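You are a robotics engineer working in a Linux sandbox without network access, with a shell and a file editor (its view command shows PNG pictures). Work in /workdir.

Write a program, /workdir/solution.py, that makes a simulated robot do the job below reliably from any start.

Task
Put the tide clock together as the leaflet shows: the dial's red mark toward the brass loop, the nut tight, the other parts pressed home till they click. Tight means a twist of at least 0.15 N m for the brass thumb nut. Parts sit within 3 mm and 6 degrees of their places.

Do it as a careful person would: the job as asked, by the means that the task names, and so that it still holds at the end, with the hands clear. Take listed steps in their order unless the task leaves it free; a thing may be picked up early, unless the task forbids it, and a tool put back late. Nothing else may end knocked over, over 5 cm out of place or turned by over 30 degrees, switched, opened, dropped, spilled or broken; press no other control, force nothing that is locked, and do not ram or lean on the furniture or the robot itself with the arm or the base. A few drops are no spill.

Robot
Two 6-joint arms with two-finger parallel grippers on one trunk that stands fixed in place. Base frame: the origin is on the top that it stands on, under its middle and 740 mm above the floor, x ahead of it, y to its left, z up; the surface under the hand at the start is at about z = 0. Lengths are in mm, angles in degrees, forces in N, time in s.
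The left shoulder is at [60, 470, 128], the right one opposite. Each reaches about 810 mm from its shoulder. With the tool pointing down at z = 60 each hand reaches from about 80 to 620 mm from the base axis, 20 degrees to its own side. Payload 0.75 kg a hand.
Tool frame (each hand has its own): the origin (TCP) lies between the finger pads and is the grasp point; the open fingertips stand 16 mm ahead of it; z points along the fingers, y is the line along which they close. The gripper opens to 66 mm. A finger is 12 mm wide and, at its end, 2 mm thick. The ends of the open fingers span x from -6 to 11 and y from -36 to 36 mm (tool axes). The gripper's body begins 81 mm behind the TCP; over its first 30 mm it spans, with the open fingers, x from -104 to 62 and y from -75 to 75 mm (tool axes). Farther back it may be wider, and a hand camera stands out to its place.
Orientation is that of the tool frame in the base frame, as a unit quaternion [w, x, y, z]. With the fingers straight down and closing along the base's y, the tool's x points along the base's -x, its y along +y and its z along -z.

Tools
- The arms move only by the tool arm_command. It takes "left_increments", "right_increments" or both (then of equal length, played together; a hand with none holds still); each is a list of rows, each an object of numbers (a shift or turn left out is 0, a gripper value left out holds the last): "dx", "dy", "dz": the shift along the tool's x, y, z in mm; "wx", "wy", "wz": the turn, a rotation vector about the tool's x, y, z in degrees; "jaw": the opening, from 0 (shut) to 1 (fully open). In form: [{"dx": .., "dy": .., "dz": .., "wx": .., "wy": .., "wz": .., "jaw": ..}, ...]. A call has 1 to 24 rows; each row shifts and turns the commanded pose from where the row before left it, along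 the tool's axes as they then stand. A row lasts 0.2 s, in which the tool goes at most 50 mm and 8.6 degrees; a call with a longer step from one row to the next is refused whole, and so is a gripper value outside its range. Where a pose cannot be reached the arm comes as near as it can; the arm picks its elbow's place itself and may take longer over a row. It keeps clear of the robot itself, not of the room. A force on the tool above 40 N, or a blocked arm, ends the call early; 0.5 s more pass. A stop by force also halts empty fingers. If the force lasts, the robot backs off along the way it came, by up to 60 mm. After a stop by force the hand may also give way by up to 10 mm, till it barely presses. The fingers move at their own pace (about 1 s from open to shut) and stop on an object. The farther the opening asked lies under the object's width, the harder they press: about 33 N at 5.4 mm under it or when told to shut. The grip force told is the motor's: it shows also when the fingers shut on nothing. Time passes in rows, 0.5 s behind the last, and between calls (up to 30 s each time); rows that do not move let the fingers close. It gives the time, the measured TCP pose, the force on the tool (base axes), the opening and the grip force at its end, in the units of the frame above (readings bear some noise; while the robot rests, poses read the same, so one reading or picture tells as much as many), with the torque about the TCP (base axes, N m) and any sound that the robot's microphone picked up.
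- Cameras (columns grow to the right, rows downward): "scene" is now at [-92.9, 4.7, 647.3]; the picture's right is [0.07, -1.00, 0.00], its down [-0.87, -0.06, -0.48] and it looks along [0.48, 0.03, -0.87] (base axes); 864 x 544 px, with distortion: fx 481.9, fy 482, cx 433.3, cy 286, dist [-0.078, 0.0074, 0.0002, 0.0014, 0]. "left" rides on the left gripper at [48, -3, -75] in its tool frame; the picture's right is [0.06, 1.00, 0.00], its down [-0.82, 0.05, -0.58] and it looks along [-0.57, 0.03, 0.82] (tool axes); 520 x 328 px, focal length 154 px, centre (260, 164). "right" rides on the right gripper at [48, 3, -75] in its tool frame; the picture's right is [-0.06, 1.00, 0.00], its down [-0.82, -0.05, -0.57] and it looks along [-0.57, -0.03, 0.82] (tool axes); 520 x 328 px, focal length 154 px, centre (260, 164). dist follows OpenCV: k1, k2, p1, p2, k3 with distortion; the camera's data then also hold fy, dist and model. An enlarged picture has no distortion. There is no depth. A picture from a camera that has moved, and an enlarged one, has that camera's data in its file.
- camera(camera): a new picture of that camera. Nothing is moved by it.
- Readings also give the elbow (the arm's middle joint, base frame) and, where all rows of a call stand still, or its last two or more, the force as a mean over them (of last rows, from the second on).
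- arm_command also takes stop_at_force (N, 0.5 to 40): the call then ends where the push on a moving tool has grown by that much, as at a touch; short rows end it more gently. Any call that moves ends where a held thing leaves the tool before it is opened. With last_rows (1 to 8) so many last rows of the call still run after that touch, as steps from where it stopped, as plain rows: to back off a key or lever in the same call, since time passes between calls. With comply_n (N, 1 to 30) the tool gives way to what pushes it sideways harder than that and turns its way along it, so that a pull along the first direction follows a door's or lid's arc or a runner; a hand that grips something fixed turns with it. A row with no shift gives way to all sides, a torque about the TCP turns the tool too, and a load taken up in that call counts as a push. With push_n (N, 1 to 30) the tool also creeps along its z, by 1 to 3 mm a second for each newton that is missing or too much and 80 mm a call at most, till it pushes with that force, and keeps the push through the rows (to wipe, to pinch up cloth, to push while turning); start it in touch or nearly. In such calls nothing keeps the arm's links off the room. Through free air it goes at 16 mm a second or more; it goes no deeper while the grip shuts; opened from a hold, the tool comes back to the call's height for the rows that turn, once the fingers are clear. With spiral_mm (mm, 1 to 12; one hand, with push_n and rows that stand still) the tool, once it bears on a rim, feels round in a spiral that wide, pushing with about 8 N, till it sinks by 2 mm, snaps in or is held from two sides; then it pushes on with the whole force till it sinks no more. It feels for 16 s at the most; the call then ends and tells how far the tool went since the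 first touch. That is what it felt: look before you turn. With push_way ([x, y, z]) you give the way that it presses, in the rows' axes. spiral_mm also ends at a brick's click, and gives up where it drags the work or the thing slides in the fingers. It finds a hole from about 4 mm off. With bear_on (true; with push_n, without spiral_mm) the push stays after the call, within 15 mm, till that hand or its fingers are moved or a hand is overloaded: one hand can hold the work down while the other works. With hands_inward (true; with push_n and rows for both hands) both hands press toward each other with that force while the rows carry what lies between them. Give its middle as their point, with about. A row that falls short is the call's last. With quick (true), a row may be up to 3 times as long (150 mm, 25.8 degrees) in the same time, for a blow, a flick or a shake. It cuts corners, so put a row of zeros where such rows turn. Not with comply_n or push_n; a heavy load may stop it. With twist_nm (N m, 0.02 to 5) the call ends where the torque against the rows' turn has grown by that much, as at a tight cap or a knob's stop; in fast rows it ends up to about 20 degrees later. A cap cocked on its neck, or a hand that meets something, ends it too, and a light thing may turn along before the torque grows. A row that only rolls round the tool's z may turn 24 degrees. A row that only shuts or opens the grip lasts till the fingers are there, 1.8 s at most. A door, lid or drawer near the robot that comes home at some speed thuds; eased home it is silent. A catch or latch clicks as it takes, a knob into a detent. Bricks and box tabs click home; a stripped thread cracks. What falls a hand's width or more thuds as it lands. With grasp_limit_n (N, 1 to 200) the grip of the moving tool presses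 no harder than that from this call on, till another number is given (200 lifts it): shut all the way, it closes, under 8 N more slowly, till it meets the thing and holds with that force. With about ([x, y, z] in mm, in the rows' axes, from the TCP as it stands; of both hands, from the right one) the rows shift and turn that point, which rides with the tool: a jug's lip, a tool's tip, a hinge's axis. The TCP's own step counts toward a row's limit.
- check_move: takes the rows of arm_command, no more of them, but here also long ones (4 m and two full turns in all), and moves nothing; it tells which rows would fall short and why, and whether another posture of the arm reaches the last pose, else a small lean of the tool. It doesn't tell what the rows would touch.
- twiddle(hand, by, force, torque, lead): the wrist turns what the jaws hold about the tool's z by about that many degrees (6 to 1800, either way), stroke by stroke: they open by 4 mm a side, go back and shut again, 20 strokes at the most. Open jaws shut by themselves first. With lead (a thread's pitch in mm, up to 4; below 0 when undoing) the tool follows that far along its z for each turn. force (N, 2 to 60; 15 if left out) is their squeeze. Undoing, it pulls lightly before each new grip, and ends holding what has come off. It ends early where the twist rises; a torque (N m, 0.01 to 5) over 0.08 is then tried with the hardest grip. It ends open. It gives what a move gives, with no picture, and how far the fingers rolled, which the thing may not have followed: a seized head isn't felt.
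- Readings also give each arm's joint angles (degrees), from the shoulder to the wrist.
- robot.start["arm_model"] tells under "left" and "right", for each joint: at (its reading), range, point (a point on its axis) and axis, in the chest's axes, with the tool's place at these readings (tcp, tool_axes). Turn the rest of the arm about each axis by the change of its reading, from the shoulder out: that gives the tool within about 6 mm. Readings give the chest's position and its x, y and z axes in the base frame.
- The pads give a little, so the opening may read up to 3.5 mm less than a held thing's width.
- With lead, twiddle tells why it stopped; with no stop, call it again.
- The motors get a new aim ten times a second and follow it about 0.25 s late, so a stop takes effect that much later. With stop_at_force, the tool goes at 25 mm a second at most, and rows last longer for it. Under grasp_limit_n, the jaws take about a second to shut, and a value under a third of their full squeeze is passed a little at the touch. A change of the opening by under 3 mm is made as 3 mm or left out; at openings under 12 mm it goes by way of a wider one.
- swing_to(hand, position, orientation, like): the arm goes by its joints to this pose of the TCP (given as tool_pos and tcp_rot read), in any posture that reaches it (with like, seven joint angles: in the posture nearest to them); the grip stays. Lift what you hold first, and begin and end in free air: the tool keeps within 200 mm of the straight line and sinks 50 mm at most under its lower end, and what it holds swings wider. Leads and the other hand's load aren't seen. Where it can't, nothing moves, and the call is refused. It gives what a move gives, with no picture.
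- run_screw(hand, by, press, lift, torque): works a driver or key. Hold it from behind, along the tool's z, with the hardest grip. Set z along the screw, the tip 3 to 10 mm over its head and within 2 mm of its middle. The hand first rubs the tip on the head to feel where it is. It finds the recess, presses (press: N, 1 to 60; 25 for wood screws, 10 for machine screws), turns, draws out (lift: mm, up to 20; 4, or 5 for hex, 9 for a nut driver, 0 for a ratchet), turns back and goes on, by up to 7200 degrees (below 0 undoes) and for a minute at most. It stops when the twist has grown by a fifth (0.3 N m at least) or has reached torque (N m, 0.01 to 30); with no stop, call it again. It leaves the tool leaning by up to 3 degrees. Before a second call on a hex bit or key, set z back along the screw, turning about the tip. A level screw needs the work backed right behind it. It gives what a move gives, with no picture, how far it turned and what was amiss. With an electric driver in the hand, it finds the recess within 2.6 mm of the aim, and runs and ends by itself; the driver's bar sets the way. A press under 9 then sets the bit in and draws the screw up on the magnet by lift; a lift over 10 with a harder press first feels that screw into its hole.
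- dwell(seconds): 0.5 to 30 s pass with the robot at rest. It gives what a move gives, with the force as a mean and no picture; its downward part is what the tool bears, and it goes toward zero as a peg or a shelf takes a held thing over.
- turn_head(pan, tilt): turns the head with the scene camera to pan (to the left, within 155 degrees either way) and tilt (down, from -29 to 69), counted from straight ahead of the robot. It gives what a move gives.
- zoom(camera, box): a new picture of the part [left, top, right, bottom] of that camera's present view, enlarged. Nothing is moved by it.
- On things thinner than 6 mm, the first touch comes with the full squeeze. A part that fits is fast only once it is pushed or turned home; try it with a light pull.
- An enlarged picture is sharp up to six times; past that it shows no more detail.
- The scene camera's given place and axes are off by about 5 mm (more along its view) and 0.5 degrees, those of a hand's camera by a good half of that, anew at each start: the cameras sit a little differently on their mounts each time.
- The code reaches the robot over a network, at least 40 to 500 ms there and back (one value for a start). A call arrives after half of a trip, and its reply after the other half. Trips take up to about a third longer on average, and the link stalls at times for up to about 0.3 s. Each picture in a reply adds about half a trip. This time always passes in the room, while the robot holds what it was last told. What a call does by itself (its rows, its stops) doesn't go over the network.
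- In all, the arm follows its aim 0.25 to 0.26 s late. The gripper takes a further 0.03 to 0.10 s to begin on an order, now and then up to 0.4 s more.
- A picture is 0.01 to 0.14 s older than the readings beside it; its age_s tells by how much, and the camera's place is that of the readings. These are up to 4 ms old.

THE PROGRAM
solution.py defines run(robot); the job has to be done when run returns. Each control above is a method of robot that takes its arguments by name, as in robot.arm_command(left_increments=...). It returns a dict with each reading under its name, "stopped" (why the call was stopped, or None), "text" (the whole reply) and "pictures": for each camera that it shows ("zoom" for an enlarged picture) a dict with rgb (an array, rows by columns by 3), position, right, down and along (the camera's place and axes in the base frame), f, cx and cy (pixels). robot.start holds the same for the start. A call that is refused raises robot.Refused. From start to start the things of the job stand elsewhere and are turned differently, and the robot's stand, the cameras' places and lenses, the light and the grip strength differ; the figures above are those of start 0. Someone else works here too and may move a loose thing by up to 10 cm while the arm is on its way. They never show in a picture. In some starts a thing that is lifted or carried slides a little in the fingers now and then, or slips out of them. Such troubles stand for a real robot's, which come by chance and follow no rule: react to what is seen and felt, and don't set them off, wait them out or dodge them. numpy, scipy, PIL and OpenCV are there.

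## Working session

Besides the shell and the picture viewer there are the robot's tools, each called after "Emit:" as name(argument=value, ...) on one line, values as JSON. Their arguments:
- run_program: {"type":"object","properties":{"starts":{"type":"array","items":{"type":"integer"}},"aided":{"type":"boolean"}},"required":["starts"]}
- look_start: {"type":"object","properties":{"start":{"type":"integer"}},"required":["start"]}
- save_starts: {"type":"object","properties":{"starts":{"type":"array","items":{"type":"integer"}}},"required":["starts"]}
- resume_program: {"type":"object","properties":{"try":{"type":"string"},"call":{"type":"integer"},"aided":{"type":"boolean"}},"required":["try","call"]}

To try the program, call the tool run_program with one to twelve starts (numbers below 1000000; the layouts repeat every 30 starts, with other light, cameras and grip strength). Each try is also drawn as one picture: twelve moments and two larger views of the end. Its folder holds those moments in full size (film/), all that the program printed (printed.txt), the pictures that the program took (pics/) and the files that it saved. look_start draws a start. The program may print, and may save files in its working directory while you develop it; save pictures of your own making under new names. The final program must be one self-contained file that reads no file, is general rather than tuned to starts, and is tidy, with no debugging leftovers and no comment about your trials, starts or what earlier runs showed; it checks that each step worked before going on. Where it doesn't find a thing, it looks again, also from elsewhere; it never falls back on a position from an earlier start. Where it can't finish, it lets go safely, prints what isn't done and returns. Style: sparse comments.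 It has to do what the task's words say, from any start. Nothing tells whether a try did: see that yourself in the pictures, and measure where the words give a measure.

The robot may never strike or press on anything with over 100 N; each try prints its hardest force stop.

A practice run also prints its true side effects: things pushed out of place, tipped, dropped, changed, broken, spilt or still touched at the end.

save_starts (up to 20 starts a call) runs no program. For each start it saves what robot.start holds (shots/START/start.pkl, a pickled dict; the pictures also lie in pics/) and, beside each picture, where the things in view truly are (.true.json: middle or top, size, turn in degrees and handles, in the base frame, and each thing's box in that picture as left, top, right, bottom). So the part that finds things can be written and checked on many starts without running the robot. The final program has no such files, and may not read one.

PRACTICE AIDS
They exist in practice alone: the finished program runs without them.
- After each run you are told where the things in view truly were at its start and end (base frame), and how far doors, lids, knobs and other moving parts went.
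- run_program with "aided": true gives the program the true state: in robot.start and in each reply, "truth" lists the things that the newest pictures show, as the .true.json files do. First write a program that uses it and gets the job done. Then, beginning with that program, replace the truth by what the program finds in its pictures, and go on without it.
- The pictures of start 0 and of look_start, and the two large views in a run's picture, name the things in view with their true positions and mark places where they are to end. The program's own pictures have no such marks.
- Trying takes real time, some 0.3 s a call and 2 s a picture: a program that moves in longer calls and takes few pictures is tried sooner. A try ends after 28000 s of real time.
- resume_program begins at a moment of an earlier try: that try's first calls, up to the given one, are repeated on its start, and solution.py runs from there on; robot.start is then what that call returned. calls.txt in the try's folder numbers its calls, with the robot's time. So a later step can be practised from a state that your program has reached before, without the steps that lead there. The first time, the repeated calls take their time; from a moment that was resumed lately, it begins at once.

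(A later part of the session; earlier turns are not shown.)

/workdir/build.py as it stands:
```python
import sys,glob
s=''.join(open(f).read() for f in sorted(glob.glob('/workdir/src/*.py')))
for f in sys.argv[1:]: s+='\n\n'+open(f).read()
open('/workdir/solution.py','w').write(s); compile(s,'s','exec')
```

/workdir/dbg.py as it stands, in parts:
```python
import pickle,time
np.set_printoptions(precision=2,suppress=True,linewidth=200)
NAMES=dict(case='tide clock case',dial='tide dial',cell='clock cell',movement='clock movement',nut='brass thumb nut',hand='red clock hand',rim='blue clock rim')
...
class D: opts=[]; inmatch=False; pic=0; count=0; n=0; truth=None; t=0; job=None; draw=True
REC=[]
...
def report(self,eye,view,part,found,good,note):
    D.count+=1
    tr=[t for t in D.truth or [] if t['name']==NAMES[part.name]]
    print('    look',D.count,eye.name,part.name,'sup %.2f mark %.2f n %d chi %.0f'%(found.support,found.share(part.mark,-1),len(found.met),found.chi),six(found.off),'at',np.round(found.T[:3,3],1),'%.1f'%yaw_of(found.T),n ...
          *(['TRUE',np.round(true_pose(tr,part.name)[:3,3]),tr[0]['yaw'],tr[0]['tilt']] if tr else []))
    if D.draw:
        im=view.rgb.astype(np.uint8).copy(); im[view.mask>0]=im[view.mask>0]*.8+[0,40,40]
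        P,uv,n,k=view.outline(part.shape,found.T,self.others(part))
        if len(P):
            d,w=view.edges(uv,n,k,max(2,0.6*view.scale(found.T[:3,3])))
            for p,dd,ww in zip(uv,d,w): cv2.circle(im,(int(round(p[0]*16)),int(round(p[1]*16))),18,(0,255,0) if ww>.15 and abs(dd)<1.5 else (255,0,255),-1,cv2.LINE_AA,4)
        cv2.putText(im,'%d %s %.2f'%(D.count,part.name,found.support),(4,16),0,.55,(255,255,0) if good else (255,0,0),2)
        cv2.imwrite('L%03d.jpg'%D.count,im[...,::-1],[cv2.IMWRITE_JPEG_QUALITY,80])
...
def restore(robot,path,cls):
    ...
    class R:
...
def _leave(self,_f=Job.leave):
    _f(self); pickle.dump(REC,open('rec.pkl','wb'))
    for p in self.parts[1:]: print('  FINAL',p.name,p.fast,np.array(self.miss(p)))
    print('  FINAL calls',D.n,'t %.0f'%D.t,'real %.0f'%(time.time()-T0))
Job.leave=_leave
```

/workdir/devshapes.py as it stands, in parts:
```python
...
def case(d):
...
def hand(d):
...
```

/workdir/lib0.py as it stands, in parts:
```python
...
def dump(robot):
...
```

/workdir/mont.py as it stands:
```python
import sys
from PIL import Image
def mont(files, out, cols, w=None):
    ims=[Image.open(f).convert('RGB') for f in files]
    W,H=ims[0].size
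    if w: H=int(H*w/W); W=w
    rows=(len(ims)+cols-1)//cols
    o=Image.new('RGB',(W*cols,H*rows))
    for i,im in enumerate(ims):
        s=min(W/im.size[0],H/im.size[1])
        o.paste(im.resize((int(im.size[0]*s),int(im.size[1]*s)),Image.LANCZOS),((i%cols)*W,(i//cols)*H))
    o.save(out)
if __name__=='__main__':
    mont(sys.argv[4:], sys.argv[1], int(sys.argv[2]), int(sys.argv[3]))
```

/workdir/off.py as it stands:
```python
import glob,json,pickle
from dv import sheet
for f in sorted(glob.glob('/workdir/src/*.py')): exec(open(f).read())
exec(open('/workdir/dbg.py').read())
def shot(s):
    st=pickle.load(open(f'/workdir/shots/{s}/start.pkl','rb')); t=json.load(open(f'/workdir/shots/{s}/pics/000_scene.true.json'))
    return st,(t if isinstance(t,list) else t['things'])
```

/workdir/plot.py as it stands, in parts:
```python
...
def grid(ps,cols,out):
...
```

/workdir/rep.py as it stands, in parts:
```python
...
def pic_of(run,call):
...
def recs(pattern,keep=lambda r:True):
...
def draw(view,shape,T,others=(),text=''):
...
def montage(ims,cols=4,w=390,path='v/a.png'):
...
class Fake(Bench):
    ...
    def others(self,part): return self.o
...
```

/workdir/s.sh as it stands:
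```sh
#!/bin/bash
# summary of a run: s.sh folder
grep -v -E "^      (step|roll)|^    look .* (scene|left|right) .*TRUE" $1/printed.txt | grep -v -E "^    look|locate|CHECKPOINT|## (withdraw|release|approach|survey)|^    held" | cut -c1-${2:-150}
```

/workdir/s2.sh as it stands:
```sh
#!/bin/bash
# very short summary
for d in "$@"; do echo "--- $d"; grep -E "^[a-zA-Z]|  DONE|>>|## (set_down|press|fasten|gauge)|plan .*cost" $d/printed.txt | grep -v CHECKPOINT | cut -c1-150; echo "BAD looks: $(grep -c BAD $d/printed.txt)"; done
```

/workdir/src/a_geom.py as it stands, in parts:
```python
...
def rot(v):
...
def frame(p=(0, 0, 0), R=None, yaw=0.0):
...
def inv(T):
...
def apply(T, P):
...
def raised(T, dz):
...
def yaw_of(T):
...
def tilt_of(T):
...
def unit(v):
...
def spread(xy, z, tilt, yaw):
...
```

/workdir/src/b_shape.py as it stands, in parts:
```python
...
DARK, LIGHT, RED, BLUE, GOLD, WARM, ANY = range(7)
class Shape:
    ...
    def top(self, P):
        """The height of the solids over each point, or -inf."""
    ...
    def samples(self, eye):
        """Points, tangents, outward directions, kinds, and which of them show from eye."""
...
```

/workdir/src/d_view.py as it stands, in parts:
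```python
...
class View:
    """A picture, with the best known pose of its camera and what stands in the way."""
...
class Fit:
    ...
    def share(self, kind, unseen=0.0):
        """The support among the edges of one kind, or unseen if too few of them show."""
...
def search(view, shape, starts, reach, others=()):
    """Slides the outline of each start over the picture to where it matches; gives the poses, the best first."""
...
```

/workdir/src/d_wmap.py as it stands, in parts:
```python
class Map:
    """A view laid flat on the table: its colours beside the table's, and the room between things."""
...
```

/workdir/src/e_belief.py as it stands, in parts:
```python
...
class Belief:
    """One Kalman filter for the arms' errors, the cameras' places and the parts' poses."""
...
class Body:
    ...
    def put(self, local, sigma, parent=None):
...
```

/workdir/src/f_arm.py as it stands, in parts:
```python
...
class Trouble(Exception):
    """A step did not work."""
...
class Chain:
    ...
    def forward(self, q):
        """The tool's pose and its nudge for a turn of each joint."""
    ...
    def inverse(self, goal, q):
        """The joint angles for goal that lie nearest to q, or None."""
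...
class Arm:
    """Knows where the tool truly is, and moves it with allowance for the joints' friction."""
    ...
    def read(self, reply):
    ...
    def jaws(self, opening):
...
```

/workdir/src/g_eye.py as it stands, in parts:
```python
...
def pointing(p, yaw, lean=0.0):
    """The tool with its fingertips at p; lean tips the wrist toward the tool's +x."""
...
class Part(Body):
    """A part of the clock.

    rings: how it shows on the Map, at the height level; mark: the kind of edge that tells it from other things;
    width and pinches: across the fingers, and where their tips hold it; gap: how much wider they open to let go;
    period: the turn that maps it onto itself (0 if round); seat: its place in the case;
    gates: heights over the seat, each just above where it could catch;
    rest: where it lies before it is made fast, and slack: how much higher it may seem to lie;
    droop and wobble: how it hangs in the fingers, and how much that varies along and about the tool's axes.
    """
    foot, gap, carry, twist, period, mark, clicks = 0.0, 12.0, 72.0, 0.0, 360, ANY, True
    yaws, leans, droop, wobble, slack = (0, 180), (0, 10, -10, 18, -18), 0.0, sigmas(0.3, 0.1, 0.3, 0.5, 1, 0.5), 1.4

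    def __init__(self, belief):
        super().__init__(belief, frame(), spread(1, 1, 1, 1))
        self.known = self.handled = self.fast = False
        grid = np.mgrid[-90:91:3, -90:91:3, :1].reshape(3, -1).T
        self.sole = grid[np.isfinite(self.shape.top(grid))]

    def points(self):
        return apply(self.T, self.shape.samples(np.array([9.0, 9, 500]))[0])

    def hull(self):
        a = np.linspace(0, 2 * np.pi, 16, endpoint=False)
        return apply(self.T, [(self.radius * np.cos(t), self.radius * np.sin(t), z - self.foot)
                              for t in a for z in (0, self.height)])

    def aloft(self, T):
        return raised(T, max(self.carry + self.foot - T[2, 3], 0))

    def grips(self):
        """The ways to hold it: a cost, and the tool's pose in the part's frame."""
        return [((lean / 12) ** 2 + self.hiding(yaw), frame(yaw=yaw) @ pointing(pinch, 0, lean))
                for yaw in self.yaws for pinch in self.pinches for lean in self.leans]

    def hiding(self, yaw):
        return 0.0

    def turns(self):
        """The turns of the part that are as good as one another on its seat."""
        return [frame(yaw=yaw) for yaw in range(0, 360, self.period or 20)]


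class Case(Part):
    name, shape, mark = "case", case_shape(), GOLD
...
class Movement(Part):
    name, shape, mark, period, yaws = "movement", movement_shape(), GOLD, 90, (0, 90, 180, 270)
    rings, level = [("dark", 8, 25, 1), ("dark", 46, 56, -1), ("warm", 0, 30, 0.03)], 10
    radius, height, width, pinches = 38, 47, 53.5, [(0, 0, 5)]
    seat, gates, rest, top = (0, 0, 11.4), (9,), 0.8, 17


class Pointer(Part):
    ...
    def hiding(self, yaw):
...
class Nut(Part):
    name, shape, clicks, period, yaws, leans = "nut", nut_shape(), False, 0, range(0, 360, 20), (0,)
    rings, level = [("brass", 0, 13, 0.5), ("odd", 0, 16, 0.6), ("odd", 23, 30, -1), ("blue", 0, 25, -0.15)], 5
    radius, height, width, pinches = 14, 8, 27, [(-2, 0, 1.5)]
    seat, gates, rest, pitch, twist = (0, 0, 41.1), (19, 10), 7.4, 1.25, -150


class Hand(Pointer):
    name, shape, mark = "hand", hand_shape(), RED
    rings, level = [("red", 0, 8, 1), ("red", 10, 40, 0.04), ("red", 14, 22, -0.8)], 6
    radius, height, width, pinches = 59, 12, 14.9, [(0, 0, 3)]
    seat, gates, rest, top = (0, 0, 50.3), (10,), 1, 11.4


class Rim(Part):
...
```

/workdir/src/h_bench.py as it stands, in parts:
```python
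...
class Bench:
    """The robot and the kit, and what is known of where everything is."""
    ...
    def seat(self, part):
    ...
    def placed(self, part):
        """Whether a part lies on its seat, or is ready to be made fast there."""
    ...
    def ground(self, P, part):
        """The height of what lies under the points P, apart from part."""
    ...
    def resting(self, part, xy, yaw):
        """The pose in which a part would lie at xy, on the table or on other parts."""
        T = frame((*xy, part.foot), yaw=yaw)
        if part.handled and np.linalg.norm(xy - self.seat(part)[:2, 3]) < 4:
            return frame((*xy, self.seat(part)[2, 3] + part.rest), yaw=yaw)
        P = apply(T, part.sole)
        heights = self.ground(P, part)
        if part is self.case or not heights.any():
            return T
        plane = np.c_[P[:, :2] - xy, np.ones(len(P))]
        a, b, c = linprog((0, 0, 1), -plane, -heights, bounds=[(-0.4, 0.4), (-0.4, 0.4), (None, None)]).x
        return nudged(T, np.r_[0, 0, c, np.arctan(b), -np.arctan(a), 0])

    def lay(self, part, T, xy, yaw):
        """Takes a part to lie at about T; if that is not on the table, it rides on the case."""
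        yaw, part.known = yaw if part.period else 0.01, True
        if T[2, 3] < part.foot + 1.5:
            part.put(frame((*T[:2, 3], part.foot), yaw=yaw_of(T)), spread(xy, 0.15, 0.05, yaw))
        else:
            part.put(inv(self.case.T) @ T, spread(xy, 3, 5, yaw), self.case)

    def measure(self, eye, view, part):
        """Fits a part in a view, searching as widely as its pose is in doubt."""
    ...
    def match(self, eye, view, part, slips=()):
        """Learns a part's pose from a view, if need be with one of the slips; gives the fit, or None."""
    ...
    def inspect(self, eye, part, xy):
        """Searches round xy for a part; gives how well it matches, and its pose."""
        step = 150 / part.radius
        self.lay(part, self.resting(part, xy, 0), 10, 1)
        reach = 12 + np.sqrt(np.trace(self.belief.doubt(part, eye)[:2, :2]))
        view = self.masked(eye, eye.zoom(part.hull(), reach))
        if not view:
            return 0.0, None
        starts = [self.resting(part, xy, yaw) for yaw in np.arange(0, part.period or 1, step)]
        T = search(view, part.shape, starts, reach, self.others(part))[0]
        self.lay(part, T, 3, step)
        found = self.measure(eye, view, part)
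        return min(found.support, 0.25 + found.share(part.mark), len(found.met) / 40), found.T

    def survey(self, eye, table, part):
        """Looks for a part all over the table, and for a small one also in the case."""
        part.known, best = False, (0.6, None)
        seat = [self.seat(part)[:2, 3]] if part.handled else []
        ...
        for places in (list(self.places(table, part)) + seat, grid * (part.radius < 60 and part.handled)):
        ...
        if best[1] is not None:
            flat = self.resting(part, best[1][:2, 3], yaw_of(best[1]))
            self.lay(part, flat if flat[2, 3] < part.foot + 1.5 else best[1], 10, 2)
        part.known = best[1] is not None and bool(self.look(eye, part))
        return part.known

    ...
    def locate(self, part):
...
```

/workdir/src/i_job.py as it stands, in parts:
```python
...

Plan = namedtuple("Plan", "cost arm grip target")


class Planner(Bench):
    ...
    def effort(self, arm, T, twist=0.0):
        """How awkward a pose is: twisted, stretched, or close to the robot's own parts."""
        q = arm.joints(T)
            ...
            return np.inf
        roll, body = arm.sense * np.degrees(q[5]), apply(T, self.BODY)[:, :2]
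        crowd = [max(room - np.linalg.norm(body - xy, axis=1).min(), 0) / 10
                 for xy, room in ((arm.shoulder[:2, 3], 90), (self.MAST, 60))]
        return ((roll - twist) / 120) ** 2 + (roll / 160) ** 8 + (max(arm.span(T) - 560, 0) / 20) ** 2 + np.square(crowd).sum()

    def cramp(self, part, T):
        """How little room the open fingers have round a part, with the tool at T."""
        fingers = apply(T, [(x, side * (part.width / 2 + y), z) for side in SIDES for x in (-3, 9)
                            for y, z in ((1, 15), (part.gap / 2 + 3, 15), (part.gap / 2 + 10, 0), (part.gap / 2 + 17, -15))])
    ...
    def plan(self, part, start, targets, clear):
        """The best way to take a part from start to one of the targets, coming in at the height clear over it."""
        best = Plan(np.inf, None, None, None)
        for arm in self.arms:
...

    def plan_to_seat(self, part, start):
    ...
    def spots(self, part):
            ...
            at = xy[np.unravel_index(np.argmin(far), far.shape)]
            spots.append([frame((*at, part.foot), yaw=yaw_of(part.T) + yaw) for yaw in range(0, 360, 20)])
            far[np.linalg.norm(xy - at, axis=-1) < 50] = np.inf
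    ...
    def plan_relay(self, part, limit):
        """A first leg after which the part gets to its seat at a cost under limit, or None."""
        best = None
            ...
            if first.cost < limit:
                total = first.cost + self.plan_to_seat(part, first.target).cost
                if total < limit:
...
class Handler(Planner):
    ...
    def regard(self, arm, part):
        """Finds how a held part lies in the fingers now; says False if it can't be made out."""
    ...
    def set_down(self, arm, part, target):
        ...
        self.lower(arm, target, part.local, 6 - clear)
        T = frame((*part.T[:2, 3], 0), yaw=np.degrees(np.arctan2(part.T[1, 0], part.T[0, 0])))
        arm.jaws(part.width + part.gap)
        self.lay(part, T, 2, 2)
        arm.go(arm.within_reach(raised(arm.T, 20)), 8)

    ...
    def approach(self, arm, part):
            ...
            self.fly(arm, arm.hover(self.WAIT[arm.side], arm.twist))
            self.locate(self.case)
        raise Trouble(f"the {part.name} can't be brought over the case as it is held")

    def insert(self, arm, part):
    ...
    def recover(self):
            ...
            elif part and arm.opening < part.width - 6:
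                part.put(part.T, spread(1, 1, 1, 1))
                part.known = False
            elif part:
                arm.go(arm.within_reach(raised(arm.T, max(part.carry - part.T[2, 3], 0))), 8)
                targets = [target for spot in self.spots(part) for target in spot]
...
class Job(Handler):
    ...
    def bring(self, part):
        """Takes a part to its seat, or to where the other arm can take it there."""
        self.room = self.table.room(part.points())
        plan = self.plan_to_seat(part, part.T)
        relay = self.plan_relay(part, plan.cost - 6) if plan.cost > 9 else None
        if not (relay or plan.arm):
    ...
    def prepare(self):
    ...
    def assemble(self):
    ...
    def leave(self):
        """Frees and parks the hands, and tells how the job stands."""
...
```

View /workdir/v/a.png

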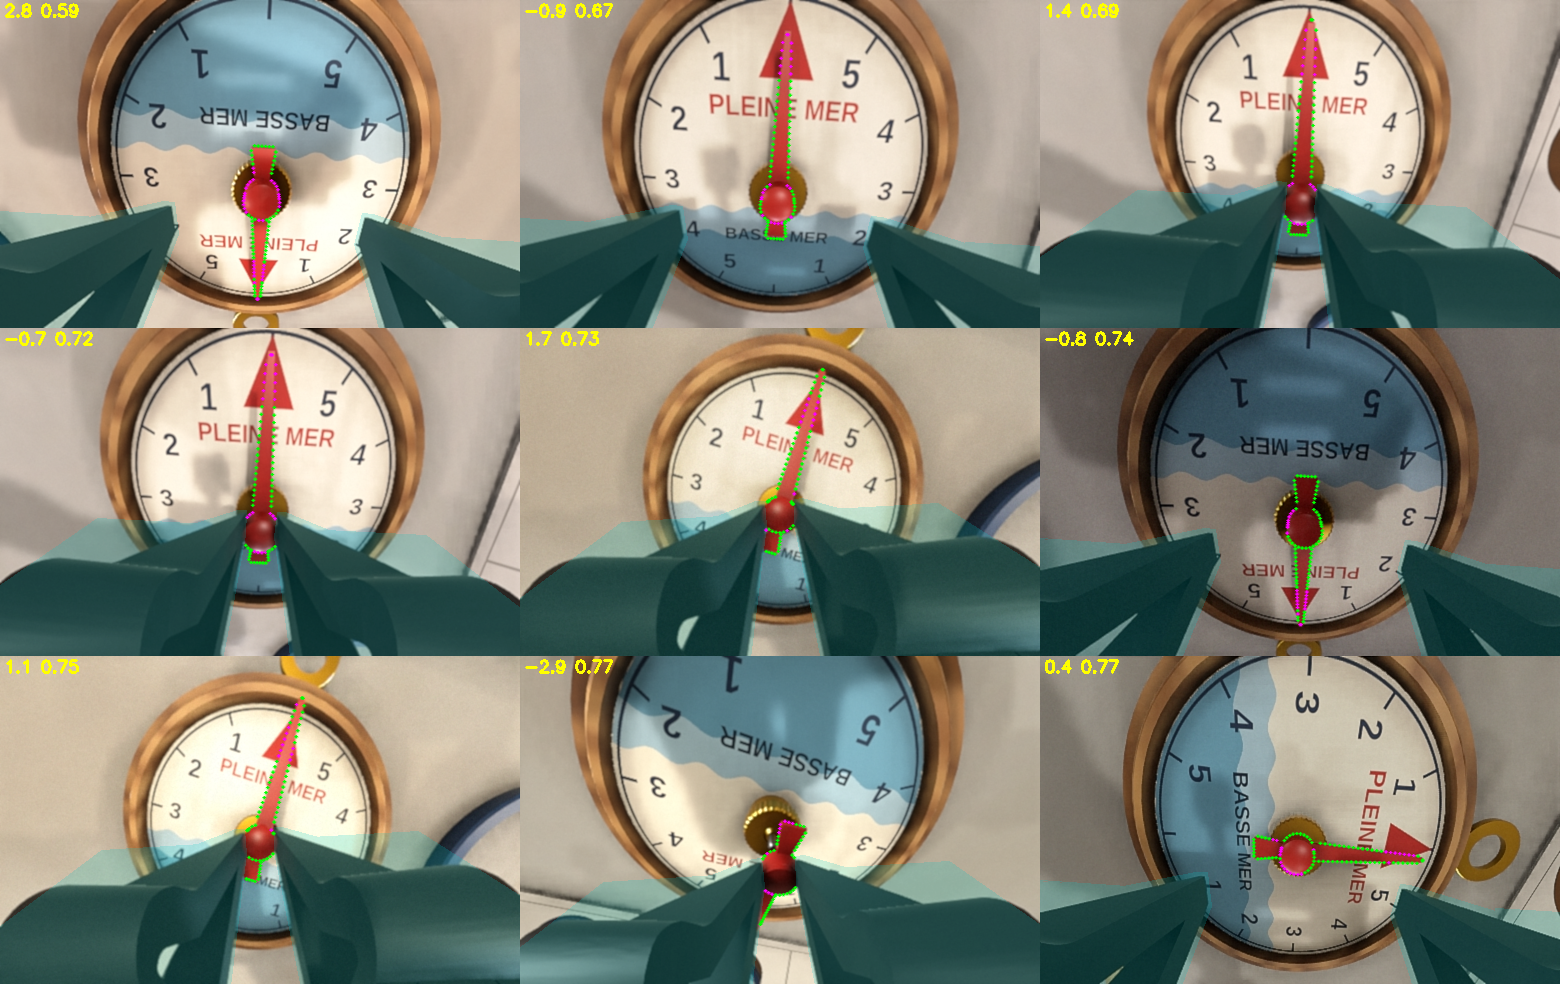

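```bash
cd /workdir && cat > ed.py <<'E'
def sub(path,a,b,n=1):
    path='/workdir/'+(path if '.' in path else [f for f in __import__('glob').glob('src/'+path+'*')][0])
    s=open(path).read(); assert s.count(a)==n,(path,a,s.count(a)); open(path,'w').write(s.replace(a,b))
E
python3 - <<'E'
from ed import sub
sub('g_','''    droop and wobble: how it hangs in the fingers, and how much that varies along and about the tool's axes.
''','''    droop and wobble: how it hangs in the fingers, and how much that varies along and about the tool's axes;
    tumbles: the turns in which it may come to lie after a fall, and middle: where it is taken hold of then.
''')
sub('g_','''    foot, gap, carry, twist, period, mark, clicks = 0.0, 12.0, 72.0, 0.0, 360, ANY, True
''','''    foot, gap, carry, twist, period, mark, clicks, tumbles = 0.0, 12.0, 72.0, 0.0, 360, ANY, True, ()
''')
sub('g_','''        self.sole = grid[np.isfinite(self.shape.top(grid))]

    def points(self):
        return apply(self.T, self.shape.samples(np.array([9.0, 9, 500]))[0])
''','''        self.sole = grid[np.isfinite(self.shape.top(grid))]
        self.cloud = np.vstack([self.shape.samples(np.array([9.0, 9, 500]))[0], self.sole])

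    @property
    def fallen(self):
        return bool(self.tumbles) and tilt_of(self.T) > 50

    def points(self):
        return apply(self.T, self.cloud)

    def lying(self, R):
        """The pose with the turn R in which it touches the table, its middle over the origin."""
        return frame((*(-R @ self.middle)[:2], -(self.cloud @ R[2]).min()), R)
''')
sub('g_','''        return raised(T, max(self.carry + self.foot - T[2, 3], 0))

    def grips(self):
        """The ways to hold it: a cost, and the tool's pose in the part's frame."""
        return''','''        return raised(T, max(self.carry - apply(T, self.cloud)[:, 2].min(), 0))

    def hinge(self):
        """The level axis about which a fallen part is turned toward upright."""
        return unit(np.cross(self.T[:3, 2], Z))

    def grips(self):
        """The ways to hold it: a cost, and the tool's pose in the part's frame."""
        if self.fallen:
            x, y, _ = self.hinge()
            return [(0.0, inv(self.T) @ pointing(apply(self.T, self.middle) - Z * 4, np.degrees(np.arctan2(-x, y)) + yaw, lean))
                    for yaw, lean in ((0, 38), (180, -27))]
        return''')
sub('g_','''    def hiding(self, yaw):
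        return 0.0
''','''    def hiding(self, yaw):
        return 0.0

    def stance(self):
        """The pose, at the origin, in which it is set down on the table."""
        if self.fallen:
            return self.lying(rot(self.hinge() * np.radians(65)) @ self.T[:3, :3])
        return frame(Z * self.foot, yaw=yaw_of(self.T))
''')
sub('g_','''    seat, gates, rest, top = (0, 0, 11.4), (9,), 0.8, 17
''','''    seat, gates, rest, top = (0, 0, 11.4), (9,), 0.8, 17
    tumbles, middle = [90 * X, 133 * X], Z * 8.5
''')
sub('g_','''7.4, 1.25, -150
''','''7.4, 1.25, -150
    tumbles, middle = [90 * X], Z * 4
''')
sub('g_','''(10,), 1, 11.4
''','''(10,), 1, 11.4
    tumbles, middle = [90 * Y, -90 * Y, 180 * Y], Z * 7.5
''')

sub('h_','bounds=[(-0.4, 0.4), (-0.4, 0.4), (None, None)]','bounds=[(-0.6, 0.6), (-0.6, 0.6), (None, None)]')
sub('h_','''    def lay(self, part, T, xy, yaw):
        """Takes a part to lie at about T; if that is not on the table, it rides on the case."""
        yaw, part.known = yaw if part.period else 0.01, True
        if T[2, 3] < part.foot + 1.5:
            part.put(frame((*T[:2, 3], part.foot), yaw=yaw_of(T)), spread(xy, 0.15, 0.05, yaw))
        else:
            part.put(inv(self.case.T) @ T, spread(xy, 3, 5, yaw), self.case)
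''','''    def lay(self, part, T, xy, yaw):
        """Takes a part to lie at about T: flat on the table, or, if it was lost, in any way and riding on the case."""
        yaw, part.known = yaw if part.period or tilt_of(T) > 50 else 0.01, True
        if part.strayed:
            part.put(inv(self.case.T) @ T, spread(xy, 3, 6, yaw), self.case)
        else:
            part.put(frame((*T[:2, 3], part.foot), yaw=yaw_of(T)), spread(xy, 0.15, 0.05, yaw))
''')
sub('h_','''        starts = [self.resting(part, xy, yaw) for yaw in np.arange(0, part.period or 1, step)]
        T = search(view, part.shape, starts, reach, self.others(part))[0]
        self.lay(part, T, 3, step)
        found = self.measure(eye, view, part)
        return min(found.support, 0.25 + found.share(part.mark), len(found.met) / 40), found.T
''','''        ways, matches = [[self.resting(part, xy, yaw) for yaw in np.arange(0, part.period or 1, step)]], []
        for turn in part.tumbles if part.strayed else ():
            p = np.r_[xy, np.median(self.ground(apply(frame((*xy, 0)), part.sole), part))]
            ways.append([frame(p, yaw=yaw) @ part.lying(rot(np.radians(turn))) for yaw in np.arange(0, 360, step)])
        for starts in ways:
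            self.lay(part, search(view, part.shape, starts, reach, self.others(part))[0], 3, step)
            found = self.measure(eye, view, part)
            matches.append((min(found.support, 0.25 + found.share(part.mark), len(found.met) / 40), found.T))
        return max(matches, key=lambda match: match[0])
''')
sub('h_','''            flat = self.resting(part, best[1][:2, 3], yaw_of(best[1]))
            self.lay(part, flat if flat[2, 3] < part.foot + 1.5 else best[1], 10, 2)
''','''            self.lay(part, best[1], 10, 2)
''')
for f in 'g_','h_','i_':
    import glob
    p=glob.glob('src/'+f+'*')[0]; s=open(p).read().replace('.strayed','.handled'); open(p,'w').write(s)
E
grep -n "handled" src/*.py
```

```text
src/g_eye.py:83:        self.known = self.handled = self.fast = False
src/h_bench.py:77:        if part.handled and np.linalg.norm(xy - self.seat(part)[:2, 3]) < 4:
src/h_bench.py:90:        if part.handled:
src/h_bench.py:187:        for turn in part.tumbles if part.handled else ():
src/h_bench.py:199:        seat = [self.seat(part)[:2, 3]] if part.handled else []
src/h_bench.py:201:        for places in (list(self.places(table, part)) + seat, grid * (part.radius < 60 and part.handled)):
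src/i_job.py:108:        part.handled = True
```

```bash
cd /workdir && python3 - <<'E'
from ed import sub
sub('i_','''        roll, body = arm.sense * np.degrees(q[5]), apply(T, self.BODY)[:, :2]
        crowd = [max(room - np.linalg.norm(body - xy, axis=1).min(), 0) / 10
                 for xy, room in ((arm.shoulder[:2, 3], 90), (self.MAST, 60))]
''','''        roll, body = arm.sense * np.degrees(q[5]), apply(T, self.BODY)
        crowd = [max(room - np.linalg.norm(body[:, :2] - xy, axis=1).min(), 0) / 10
                 for xy, room in ((arm.shoulder[:2, 3], 90), (self.MAST, 60))]
        for part in self.parts if body[:, 2].min() < 90 else ():
            over = np.linalg.norm(body[:, :2] - part.T[:2, 3], axis=1) < part.radius + 20
            if part.known and part.parent is not arm and over.any():
                crowd.append(max(part.points()[:, 2].max() + 32 - body[over, 2].min(), 0) / 4)
''')
sub('i_','''"""How awkward a pose is: twisted, stretched, or close to the robot's own parts."""''','''"""How awkward a pose is: twisted, stretched, or with the gripper's body close to something."""''')
sub('i_','''spots.append([frame((*at, part.foot), yaw=yaw_of(part.T) + yaw) for yaw in range(0, 360, 20)])''','''spots.append([frame((*at, 0), yaw=yaw) @ part.stance() for yaw in range(0, 360, 20)])''')
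sub('i_','''        """A first leg after which the part gets to its seat at a cost under limit, or None."""''','''        """A first leg after which the part gets to its seat at a cost under limit, or is righted; else None."""''')
sub('i_','''total = first.cost + self.plan_to_seat(part, first.target).cost''','''total = first.cost + (0 if part.fallen else self.plan_to_seat(part, first.target).cost)''')
sub('i_','''        T = frame((*part.T[:2, 3], 0), yaw=np.degrees(np.arctan2(part.T[1, 0], part.T[0, 0])))
        arm.jaws(part.width + part.gap)
        self.lay(part, T, 2, 2)
''','''        T, part.handled = part.T, part is not self.cell and tilt_of(target) > 5
        arm.jaws(part.width + part.gap)
        self.lay(part, T, 2, 2)
        part.known = not part.handled
''')
sub('i_','''                part.put(part.T, spread(1, 1, 1, 1))
                part.known = False
''','''                part.put(part.T, spread(1, 1, 1, 1))
                part.known = False
                arm.jaws(part.width + part.gap)
''')
sub('i_','''        """Takes a part to its seat, or to where the other arm can take it there."""
        self.room = self.table.room(part.points())
        plan = self.plan_to_seat(part, part.T)
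''','''        """Takes a part to its seat, or sets it down so that it can be taken there."""
        self.room = self.table.room(part.points())
        plan = NO_PLAN if part.fallen else self.plan_to_seat(part, part.T)
''')
sub('i_','''Plan = namedtuple("Plan", "cost arm grip target")
''','''Plan = namedtuple("Plan", "cost arm grip target")
NO_PLAN = Plan(np.inf, None, None, None)
''')
sub('i_','best = Plan(np.inf, None, None, None)','best = NO_PLAN')
sub('i_','part is not self.cell and tilt_of(target) > 5','tilt_of(target) > 5')
sub('i_','''                self.locate(self.case)
                if not (part.known and part.parent):
''','''                if not part.known:
                    self.locate(part)
                self.locate(self.case)
                if not part.parent:
''')
s=open('dbg.py').read()
s=s.replace("import pickle,time\n","""import pickle,time,builtins,sys
LOG=open('log.txt','w') if 'OFFLINE' not in globals() else sys.stdout
def print(*a): builtins.print(*a,file=LOG,flush=True)
""")
s=s.replace("""    print('  FINAL calls',D.n,'t %.0f'%D.t,'real %.0f'%(time.time()-T0))
""","""    print('  FINAL calls',D.n,'t %.0f'%D.t,'real %.0f'%(time.time()-T0)); builtins.print('undone',[p.name for p in self.parts[1:] if not (p.fast and self.placed(p))])
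""")
s=s.replace("'%.1f'%yaw_of(found.T),note","'%.1f tilt %.0f'%(yaw_of(found.T),tilt_of(found.T)),note")
open('dbg.py','w').write(s)
s=open('off.py').read(); open('off.py','w').write("OFFLINE=1\n"+s)
for f in('s.sh','s2.sh'):
    s=open(f).read(); open(f,'w').write(s.replace('printed.txt','log.txt'))
E
cat > inj.py <<'E'
class I: rng=None; left=None; count={}; FIRST,LATER=0.75,0.3; aim=None
def _rows(self,path,_f=Arm.rows): I.aim=self.aim; return _f(self,path)
Arm.rows=_rows
def _pick(self,arm,part,G,_f=Job.pick):
    I.left=None; fallen=part.fallen; _f(self,arm,part,G)
    if I.rng is None: I.rng=np.random.default_rng(int(time.time()*1000)%2**31)
    if not fallen and I.rng.random()<(I.LATER if I.count.get(part.name) else I.FIRST):
        I.left=I.rng.uniform(0,50+np.linalg.norm(part.T[:2,3]-self.seat(part)[:2,3])+25); I.part=part
Job.pick=_pick
def _send(self,rows,_f=Arm.send):
    if I.left is not None and I.part.parent is self and 'jaw' not in rows[0] and len(rows)>3:
        for k,r in enumerate(rows[:22]):
            I.left-=np.linalg.norm([r['dx'],r['dy'],r['dz']])
            if I.left<0:
                I.left=None; I.count[I.part.name]=I.count.get(I.part.name,0)+1
                rows=[dict(r) for r in rows[:k+3]]; rows[k]['jaw']=min((I.part.width+5)/66,1)
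                T=self.chain.forward(I.aim)[0]
                for r in rows: T=T@frame((r['dx'],r['dy'],r['dz']),rot(np.radians([r['wx'],r['wy'],r['wz']])))
                self.aim=self.chain.inverse(T,I.aim); _f(self,rows); self.jaws(0)
                raise Trouble('INJECTED drop at %s'%np.round(I.part.T[:3,3]))
        else: pass
    _f(self,rows)
Arm.send=_send
for _n in('lower','release'):
    def _g(self,*a,_f=getattr(Job,_n),**k): I.left=None; return _f(self,*a,**k)
    setattr(Job,_n,_g)
E
cat > e2.py <<'E'
def run(robot):
    J=restore(robot,'/workdir/runs/031_start0/ck_hand.pkl',Job)
    for p in J.parts: p.cloud=type(p)(Belief()).cloud
    J.link('dwell',seconds=0.5); J.right.aim=J.right.q; J.hand.known=False; J.hand.handled=True
    try: J.assemble()
    except Trouble as t: print(t)
    J.leave()
E
cat > t7.py <<'E'
exec(open('rep.py').read())
R=[r for r in recs('runs/031_start0',lambda r:r['n'] in(112,1029,1030))]
import pickle
class Rb:
    Refused=Exception
J=restore(Rb(),'runs/031_start0/ck_hand.pkl',Job)
for p in J.parts: p.cloud=type(p)(Belief()).cloud
J.hand.known=False; J.hand.handled=True
class E_:
    pass
v=View(pic_of('runs/031_start0',396),J.scene.T); J.scene.zoom=lambda P,m:v
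t=time.time(); print(J.inspect(J.scene,J.hand,np.array([165.,-75]))); print(time.time()-t)
ims=[draw(v,J.hand.shape,f.T,(),'%.2f'%f.support) for f in D.opts[-4:]]; montage(ims,2,700)
best=max(D.opts[-4:],key=lambda f:f.support); J.lay(J.hand,best.T,3,2)
J.table=Map(View(pic_of('runs/031_start0',395),J.scene.T)); J.room=J.table.room(J.hand.points())
t=time.time(); p=J.plan_relay(J.hand,np.inf); print(time.time()-t); print(J.hand.T@p.grip); print(p.target@p.grip, tilt_of(p.target),tilt_of(J.hand.T@p.grip),tilt_of(p.target@p.grip))
E
sed -n 393,398p runs/031_start0/calls.txt; python3 t7.py
```

```text
393 519.0 s camera
394 519.4 s zoom
395 519.8 s camera
396 520.2 s zoom
397 521.0 s zoom
398 521.9 s zoom
    look 1 scene hand sup 0.36 mark 0.36 n 89 chi 24 [-2.6 -0.9 -1.9 | -22.6 16.1 0.4] at [157.4 -74.   -1.9] -82.5 tilt 28 probe BAD
    look 2 scene hand sup 0.54 mark 0.54 n 96 chi 1 [-0.4 -0.5 -1.2 | 1.2 -1.6 -0.1] at [160.3 -75.3   6.1] 99.8 tilt 89 probe BAD
    look 3 scene hand sup 0.85 mark 0.85 n 96 chi 3 [0.4 0.1 -0.5 | 2.7 -5.7 2.0] at [159.8 -75.    6.9] -84.3 tilt 88 probe 
    look 4 scene hand sup 0.43 mark 0.43 n 94 chi 1 [-0.0 -0.1 0.3 | 1.1 -3.0 1.8] at [158.5 -71.   11.7] 122.8 tilt 177 probe BAD
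(np.float64(0.8541666666666666), array([[ -0.1 ,   0.97,  -0.2 , 159.79],
       [ -0.05,   0.2 ,   0.98, -74.99],
       [  0.99,   0.11,   0.03,   6.86],
       [  0.  ,   0.  ,   0.  ,   1.  ]]))
3.221242904663086
    plan hand [160. -75.] -> [143.  30.] cost 2.3 left lean 50 twists [-10, -3] span 553
0.07419252395629883
[[ -0.16   0.98   0.13 156.76]
 [  0.77   0.2   -0.6  -60.44]
 [ -0.62   0.    -0.79  20.45]
 [  0.     0.     0.     1.  ]]
[[ -0.18   0.98  -0.09 144.34]
 [  0.87   0.2    0.44  23.68]
 [  0.45  -0.    -0.89  22.15]
 [  0.     0.     0.     1.  ]] 23.433793952482887 141.9999999999999 153.00000000000045
```

View /workdir/v/a.png

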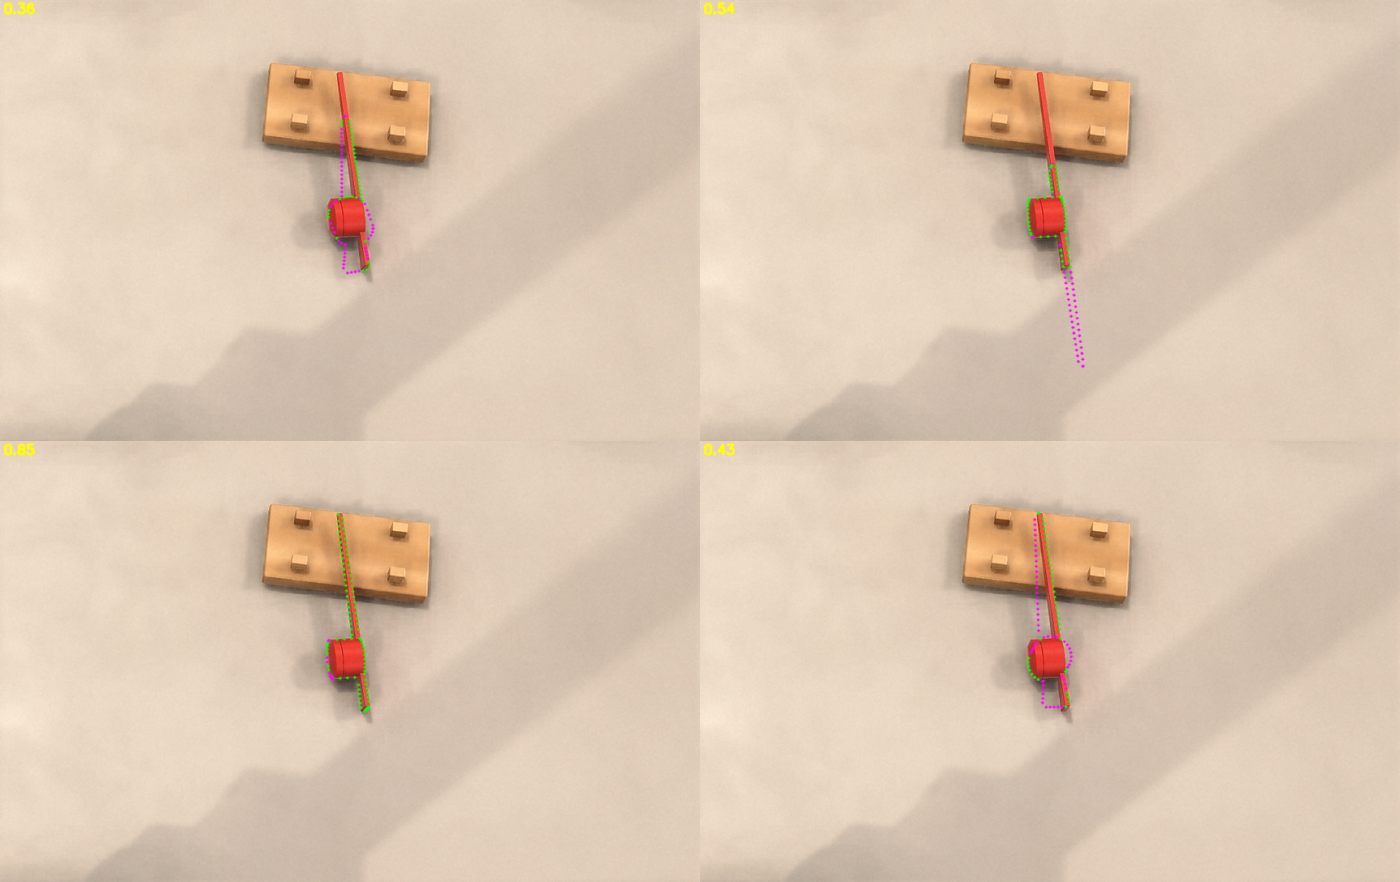

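```bash
cd /workdir && python3 build.py dbg.py e2.py
```

```text
(no output)
```

Emit:
resume_program(try="031_start0", call=392, aided=true)

```text
start 0: the program crashed; ended at 584 s after 44 calls; force stops 0; side effects: none; picture: runs/032_start0/film.png
truly, at the start (base frame, mm): tide clock case middle [371.0, 64.0, 21.0], turned -87.0 degrees; tide dial middle [378.0, 294.0, 6.0], turned -119.0 degrees; clock cell middle [201.0, 32.0, 7.0], turned 15.0 degrees; clock movement middle [200.0, 293.0, 23.0], turned 37.0 degrees; brass thumb nut middle [216.0, 166.0, 4.0], turned -1.0 degrees; red clock hand middle [118.0, -179.0, 6.0], turned -65.0 degrees; blue clock rim middle [376.0, -156.0, 9.0], turned -80.0 degrees; cell cradle middle [205.0, -65.0, 7.0], turned -90.0 degrees; green hopper middle [405.0, -325.0, 25.0], turned -90.0 degrees; white sleeve middle [310.0, -340.0, 11.0], turned -90.0 degrees; leaflet middle [589.0, 70.0, 133.0], turned -90.0 degrees; grounds tray middle [210.0, -359.0, 19.0], turned -180.0 degrees; cone burr middle [320.0, -420.0, 13.0], turned -90.0 degrees; ring burr middle [410.0, -420.0, 10.0], turned -90.0 degrees
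truly, at the end (base frame, mm): tide clock case middle [368.0, 67.0, 21.0], turned -88.0 degrees; tide dial middle [353.0, 67.0, 35.0], turned -88.0 degrees; clock cell middle [403.0, 69.0, 20.0], turned -88.0 degrees; clock movement middle [353.0, 66.0, 35.0], turned 93.0 degrees; brass thumb nut middle [353.0, 66.0, 45.0], turned 99.0 degrees; red clock hand middle [162.0, 83.0, 6.0], turned -91.0 degrees; blue clock rim middle [376.0, -156.0, 9.0], turned -80.0 degrees; grounds tray middle [210.0, -359.0, 19.0], turned -180.0 degrees; white sleeve middle [310.0, -340.0, 11.0], turned -90.0 degrees; cone burr middle [320.0, -420.0, 13.0], turned -90.0 degrees; green hopper middle [405.0, -325.0, 25.0], turned -90.0 degrees; ring burr middle [410.0, -420.0, 10.0], turned -90.0 degrees; cell cradle middle [205.0, -65.0, 7.0], turned -90.0 degrees; table mill box middle [370.0, -540.0, 95.0], turned -90.0 degrees
Traceback (most recent call last):
  File "solution.py", line 1876, in run
    try: J.assemble()
         ~~~~~~~~~~^^
  File "solution.py", line 1744, in assemble
    self.install(part)
    ~~~~~~~~~~~~^^^^^^
  File "solution.py", line 1844, in _install
    D.job=self; pickle.dump(REC,open('rec.pkl','wb')); print('=====',part.name); save(self,part.name); _f(self,part); print('  DONE',part.name,'miss',np.array(self.miss(part)),'call',D.n,'t %.0f'%D.t,'real %.0f'%(time.time()-T0))
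                                                                                                       ~~^^^^^^^^^^^
  File "solution.py", line 1713, in install
    self.locate(part)
    ~~~~~~~~~~~^^^^^^
  File "solution.py", line 1824, in f
    return _f(self,*a,**k)
  File "solution.py", line 1295, in locate
    if not any(self.survey(eye, table, part) for eye, table in self.viewpoints()):
           ~~~^^^^^^^^^^^^^^^^^^^^^^^^^^^^^^^^^^^^^^^^^^^^^^^^^^^^^^^^^^^^^^^^^^^
  File "solution.py", line 1295, in <genexpr>
    if not any(self.survey(eye, table, part) for eye, table in self.viewpoints()):
               ~~~~~~~~~~~^^^^^^^^^^^^^^^^^^
  File "solution.py", line 1824, in f
    return _f(self,*a,**k)
  File "solution.py", line 1270, in survey
    for places in (list(self.places(table, part)) + seat, grid * (part.radius < 60 and part.handled)):
                                                          ~~~~~^~~~~~~~~~~~~~~~~~~~~~~~~~~~~~~~~~~~~
TypeError: can't multiply sequence by non-int of type 'numpy.bool'
```

```bash
cd /workdir && python3 - <<'E'
from ed import sub
sub('h_','''        grid = [self.case.T[:2, 3] + xy for xy in product(range(-60, 61, 30), repeat=2) if 0 < np.hypot(*xy) < 70]
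        for places in (list(self.places(table, part)) + seat, grid * (part.radius < 60 and part.handled)):''','''        grid = [self.case.T[:2, 3] + xy for xy in product(range(-60, 61, 30), repeat=2) if 0 < np.hypot(*xy) < 70]
        for places in (list(self.places(table, part)) + seat, grid if part.handled and part.radius < 60 else []):''')
E
cut -c1-200 runs/032_start0/log.txt; python3 mont.py v/a.png 3 520 $(ls runs/032_start0/L*.jpg | tail -6)
```

```text
===== hand
CHECKPOINT hand call 361
  ## locate hand call 362 t 520
  ## survey scene  hand call 363 t 520
    look 1 scene hand sup 0.38 mark 0.38 n 92 chi 16 [-0.7 -0.3 -0.9 | -21.0 7.3 0.8] at [158.6 -73.6  -0.9] -82.0 tilt 22 probe BAD TRUE [174. -44.  -2.] -168.0 90
    look 2 scene hand sup 0.51 mark 0.51 n 96 chi 2 [0.3 -0.1 -1.1 | 1.7 -3.6 0.2] at [160.4 -75.3   6.3] 98.0 tilt 89 probe BAD TRUE [174. -44.  -2.] -168.0 90
    look 3 scene hand sup 0.84 mark 0.84 n 96 chi 2 [1.1 0.4 -0.0 | 2.4 -5.4 2.0] at [159.7 -75.    7.3] -84.1 tilt 89 probe  TRUE [174. -44.  -2.] -168.0 90
    look 4 scene hand sup 0.43 mark 0.43 n 94 chi 2 [-0.6 -0.1 -0.4 | 1.8 -4.1 2.1] at [158.3 -71.3  11. ] 130.2 tilt 176 probe BAD TRUE [174. -44.  -2.] -168.0 90
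    look 5 scene hand sup 0.84 mark 0.84 n 96 chi 1 [0.4 -0.1 -1.2 | 0.5 -0.7 0.2] at [160.1 -75.1   6.1] -84.7 tilt 88   TRUE [174. -44.  -2.] -168.0 90
  ## locate case call 365 t 520
    look 6 scene dial sup 1.00 mark 1.00 n 147 chi 1 [-0.0 0.0 0.0 | 0.0 -0.0 -0.0] at [352.7  63.6  29. ] -88.0 tilt 0   TRUE [353.  67.  29.] -88.0 0
    look 7 scene case sup 0.91 mark 0.89 n 79 chi 1 [0.1 0.0 -0.0 | -0.0 -0.0 -0.0] at [352.8  63.1   0. ] -88.0 tilt 0   TRUE [353.  66.   0.] -88.0 0
  ## bring hand call 366 t 520
    plan hand [160. -75.] -> [143.  30.] cost 2.3 left lean 50 twists [-11, -3] span 553
  ## pick left hand  call 366 t 520
    look 8 left hand sup 0.88 mark 0.88 n 97 chi 1 [-0.9 0.4 1.9 | 0.5 0.3 0.0] at [159.2 -74.7   8. ] -84.4 tilt 88   TRUE [174. -44.  -2.] -168.0 90
    look 9 left hand sup 0.92 mark 0.92 n 97 chi 1 [0.0 0.1 0.3 | 0.3 0.1 -0.0] at [159.3 -74.8   8.3] -84.4 tilt 87   TRUE [174. -44.  -2.] -168.0 90
      step 373 l [0.3 -0.6 0.8 | 0.0 0.3 0.2] z 32.9 F [ 0.3 -1.3  0.4]
      step 374 l [0.1 1.0 0.6 | 0.5 0.0 -0.1] z 31.0 F [0.2 1.3 0.7]
      step 375 l [1.0 0.1 -0.1 | 0.3 -0.1 0.1] z 28.4 F [-0.6  1.2  1.5]
      step 376 l [1.1 0.1 0.2 | 0.5 -0.2 0.2] z 26.1 F [0.9 0.6 1.7]
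      step 377 l [2.2 0.2 0.1 | 0.8 -0.7 -0.4] z 23.7 F [0.  0.8 1.2]
      step 378 l [0.8 0.1 0.2 | 0.7 -0.3 -0.2] z 22.3 F [0.  0.9 1.4]
      step 379 l [0.5 0.1 0.0 | 0.8 -0.2 -0.0] z 22.1 F [1.2 0.3 0.2]
    grasp hand 13.8 [0.8 0.1 0.1 | 0.8 -0.4 -0.1]
    look 10 left hand sup 0.89 mark 0.89 n 18 chi 0 [-0.1 -0.2 -0.1 | 0.1 0.3 -0.6] at [160.1 -73.1  19.6] -85.4 tilt 86 slip6 BAD TRUE [177. -43.   9.] -173.0 90
    held False [0.0 0.0 0.0 | 0.0 0.0 0.0] w 13.8
hand: the hand can't be made out in the fingers
  ## set_down left hand  call 383 t 552
    look 11 left hand sup 1.00 mark 1.00 n 19 chi 1 [-0.3 0.5 0.0 | 0.5 0.4 -0.1] at [136.5  78.5  76. ] -85.8 tilt 22  BAD TRUE [136.  83.  72.] -90.0 25
    held False [0.0 0.0 0.0 | 0.0 0.0 0.0] w 13.8
      step 389 l [1.0 1.3 0.1 | 0.1 0.0 0.2] z 15.3 F [-0.7  3.1  0.3]
      step 390 l [-0.2 0.0 0.0 | 0.0 -0.0 0.1] z 12.8 F [-0.3  3.1  0.6]
      step 391 l [-0.1 -0.3 0.9 | -0.1 -0.1 -0.2] z 11.2 F [-0.6  3.5  0.8]
      step 392 l [-0.1 0.3 0.3 | 0.3 0.2 -0.0] z 8.9 F [-0.4  4.2  0. ]
      step 393 l [0.1 -1.3 -0.0 | 0.1 0.1 -0.0] z 6.4 F [-0.9  2.8  0.1]
      step 394 l [-0.0 0.0 0.7 | 0.6 0.2 -0.0] z 4.6 F [-0.7  2.9 -0.5]
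      step 395 l [0.0 0.2 1.8 | 0.9 0.3 -0.0] z 3.9 F [-1.   5.1  3.8]
      step 396 l [0.1 -0.3 2.2 | 1.0 0.3 -0.1] z 3.6 F [-1.3  6.5  6.5]
      step 397 l [0.1 -0.6 2.5 | 0.9 0.3 -0.0] z 3.6 F [-0.8  4.   7.8]
  ## locate hand call 403 t 583
  ## survey scene  hand call 404 t 583
```

View /workdir/v/a.png

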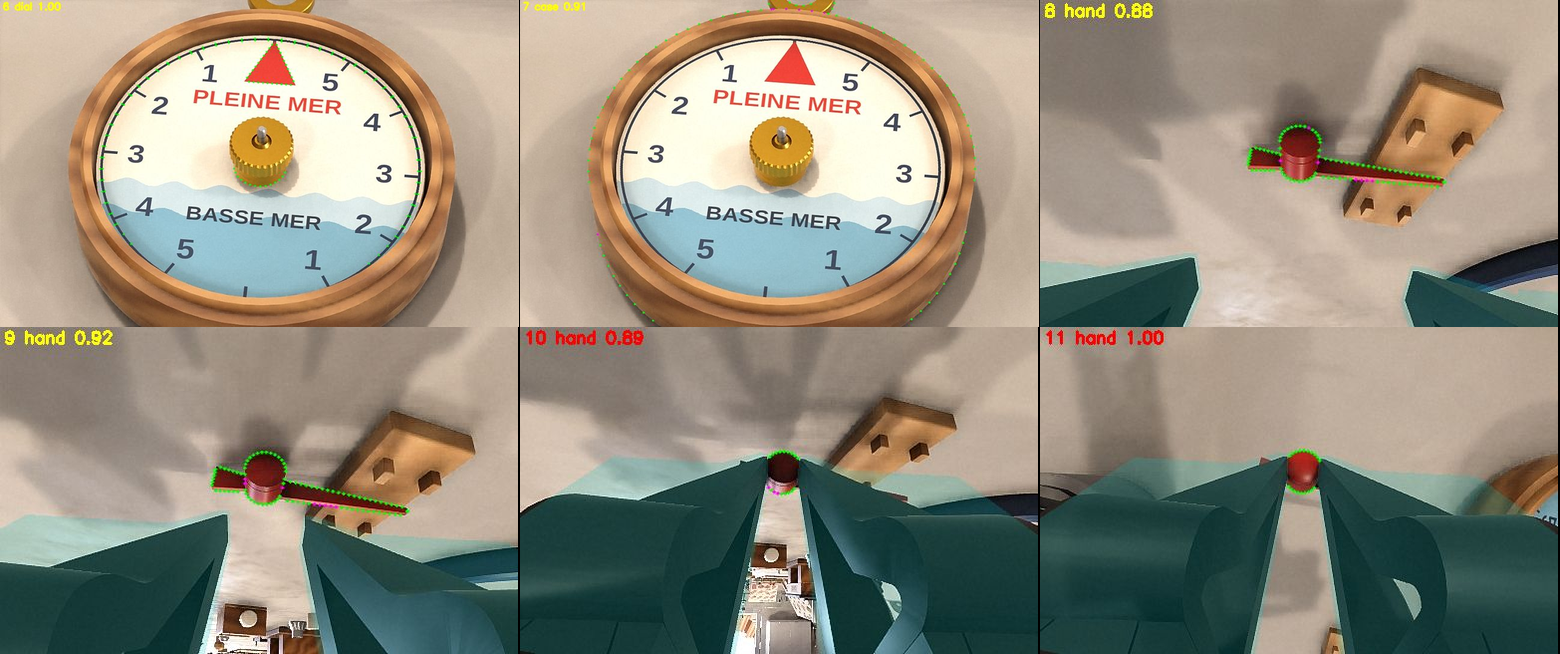

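```bash
cd /workdir && python3 - <<'E'
from ed import sub
sub('i_','''        if not self.regard(arm, part):
            raise Trouble(f"the {part.name} can't be made out in the fingers")''','''        if not (self.regard(arm, part) or part.fallen):
            raise Trouble(f"the {part.name} can't be made out in the fingers")''')
E
cat >> dbg.py <<'E'
class Abort(Exception): pass
def _locate(self,part,_f=Bench.locate):
    try: _f(self,part)
    except Trouble as t:
        D.lost=getattr(D,'lost',0)+1
        if D.lost>=2: raise Abort(str(t))
        raise
Bench.locate=_locate
def run(robot):
    job=Job(robot)
    try: job.prepare(); job.assemble()
    except (Trouble,Abort) as t: print(t)
    finally: pickle.dump(REC,open('rec.pkl','wb'))
    job.leave()
E
python3 build.py dbg.py inj.py
```

```text
(no output)
```

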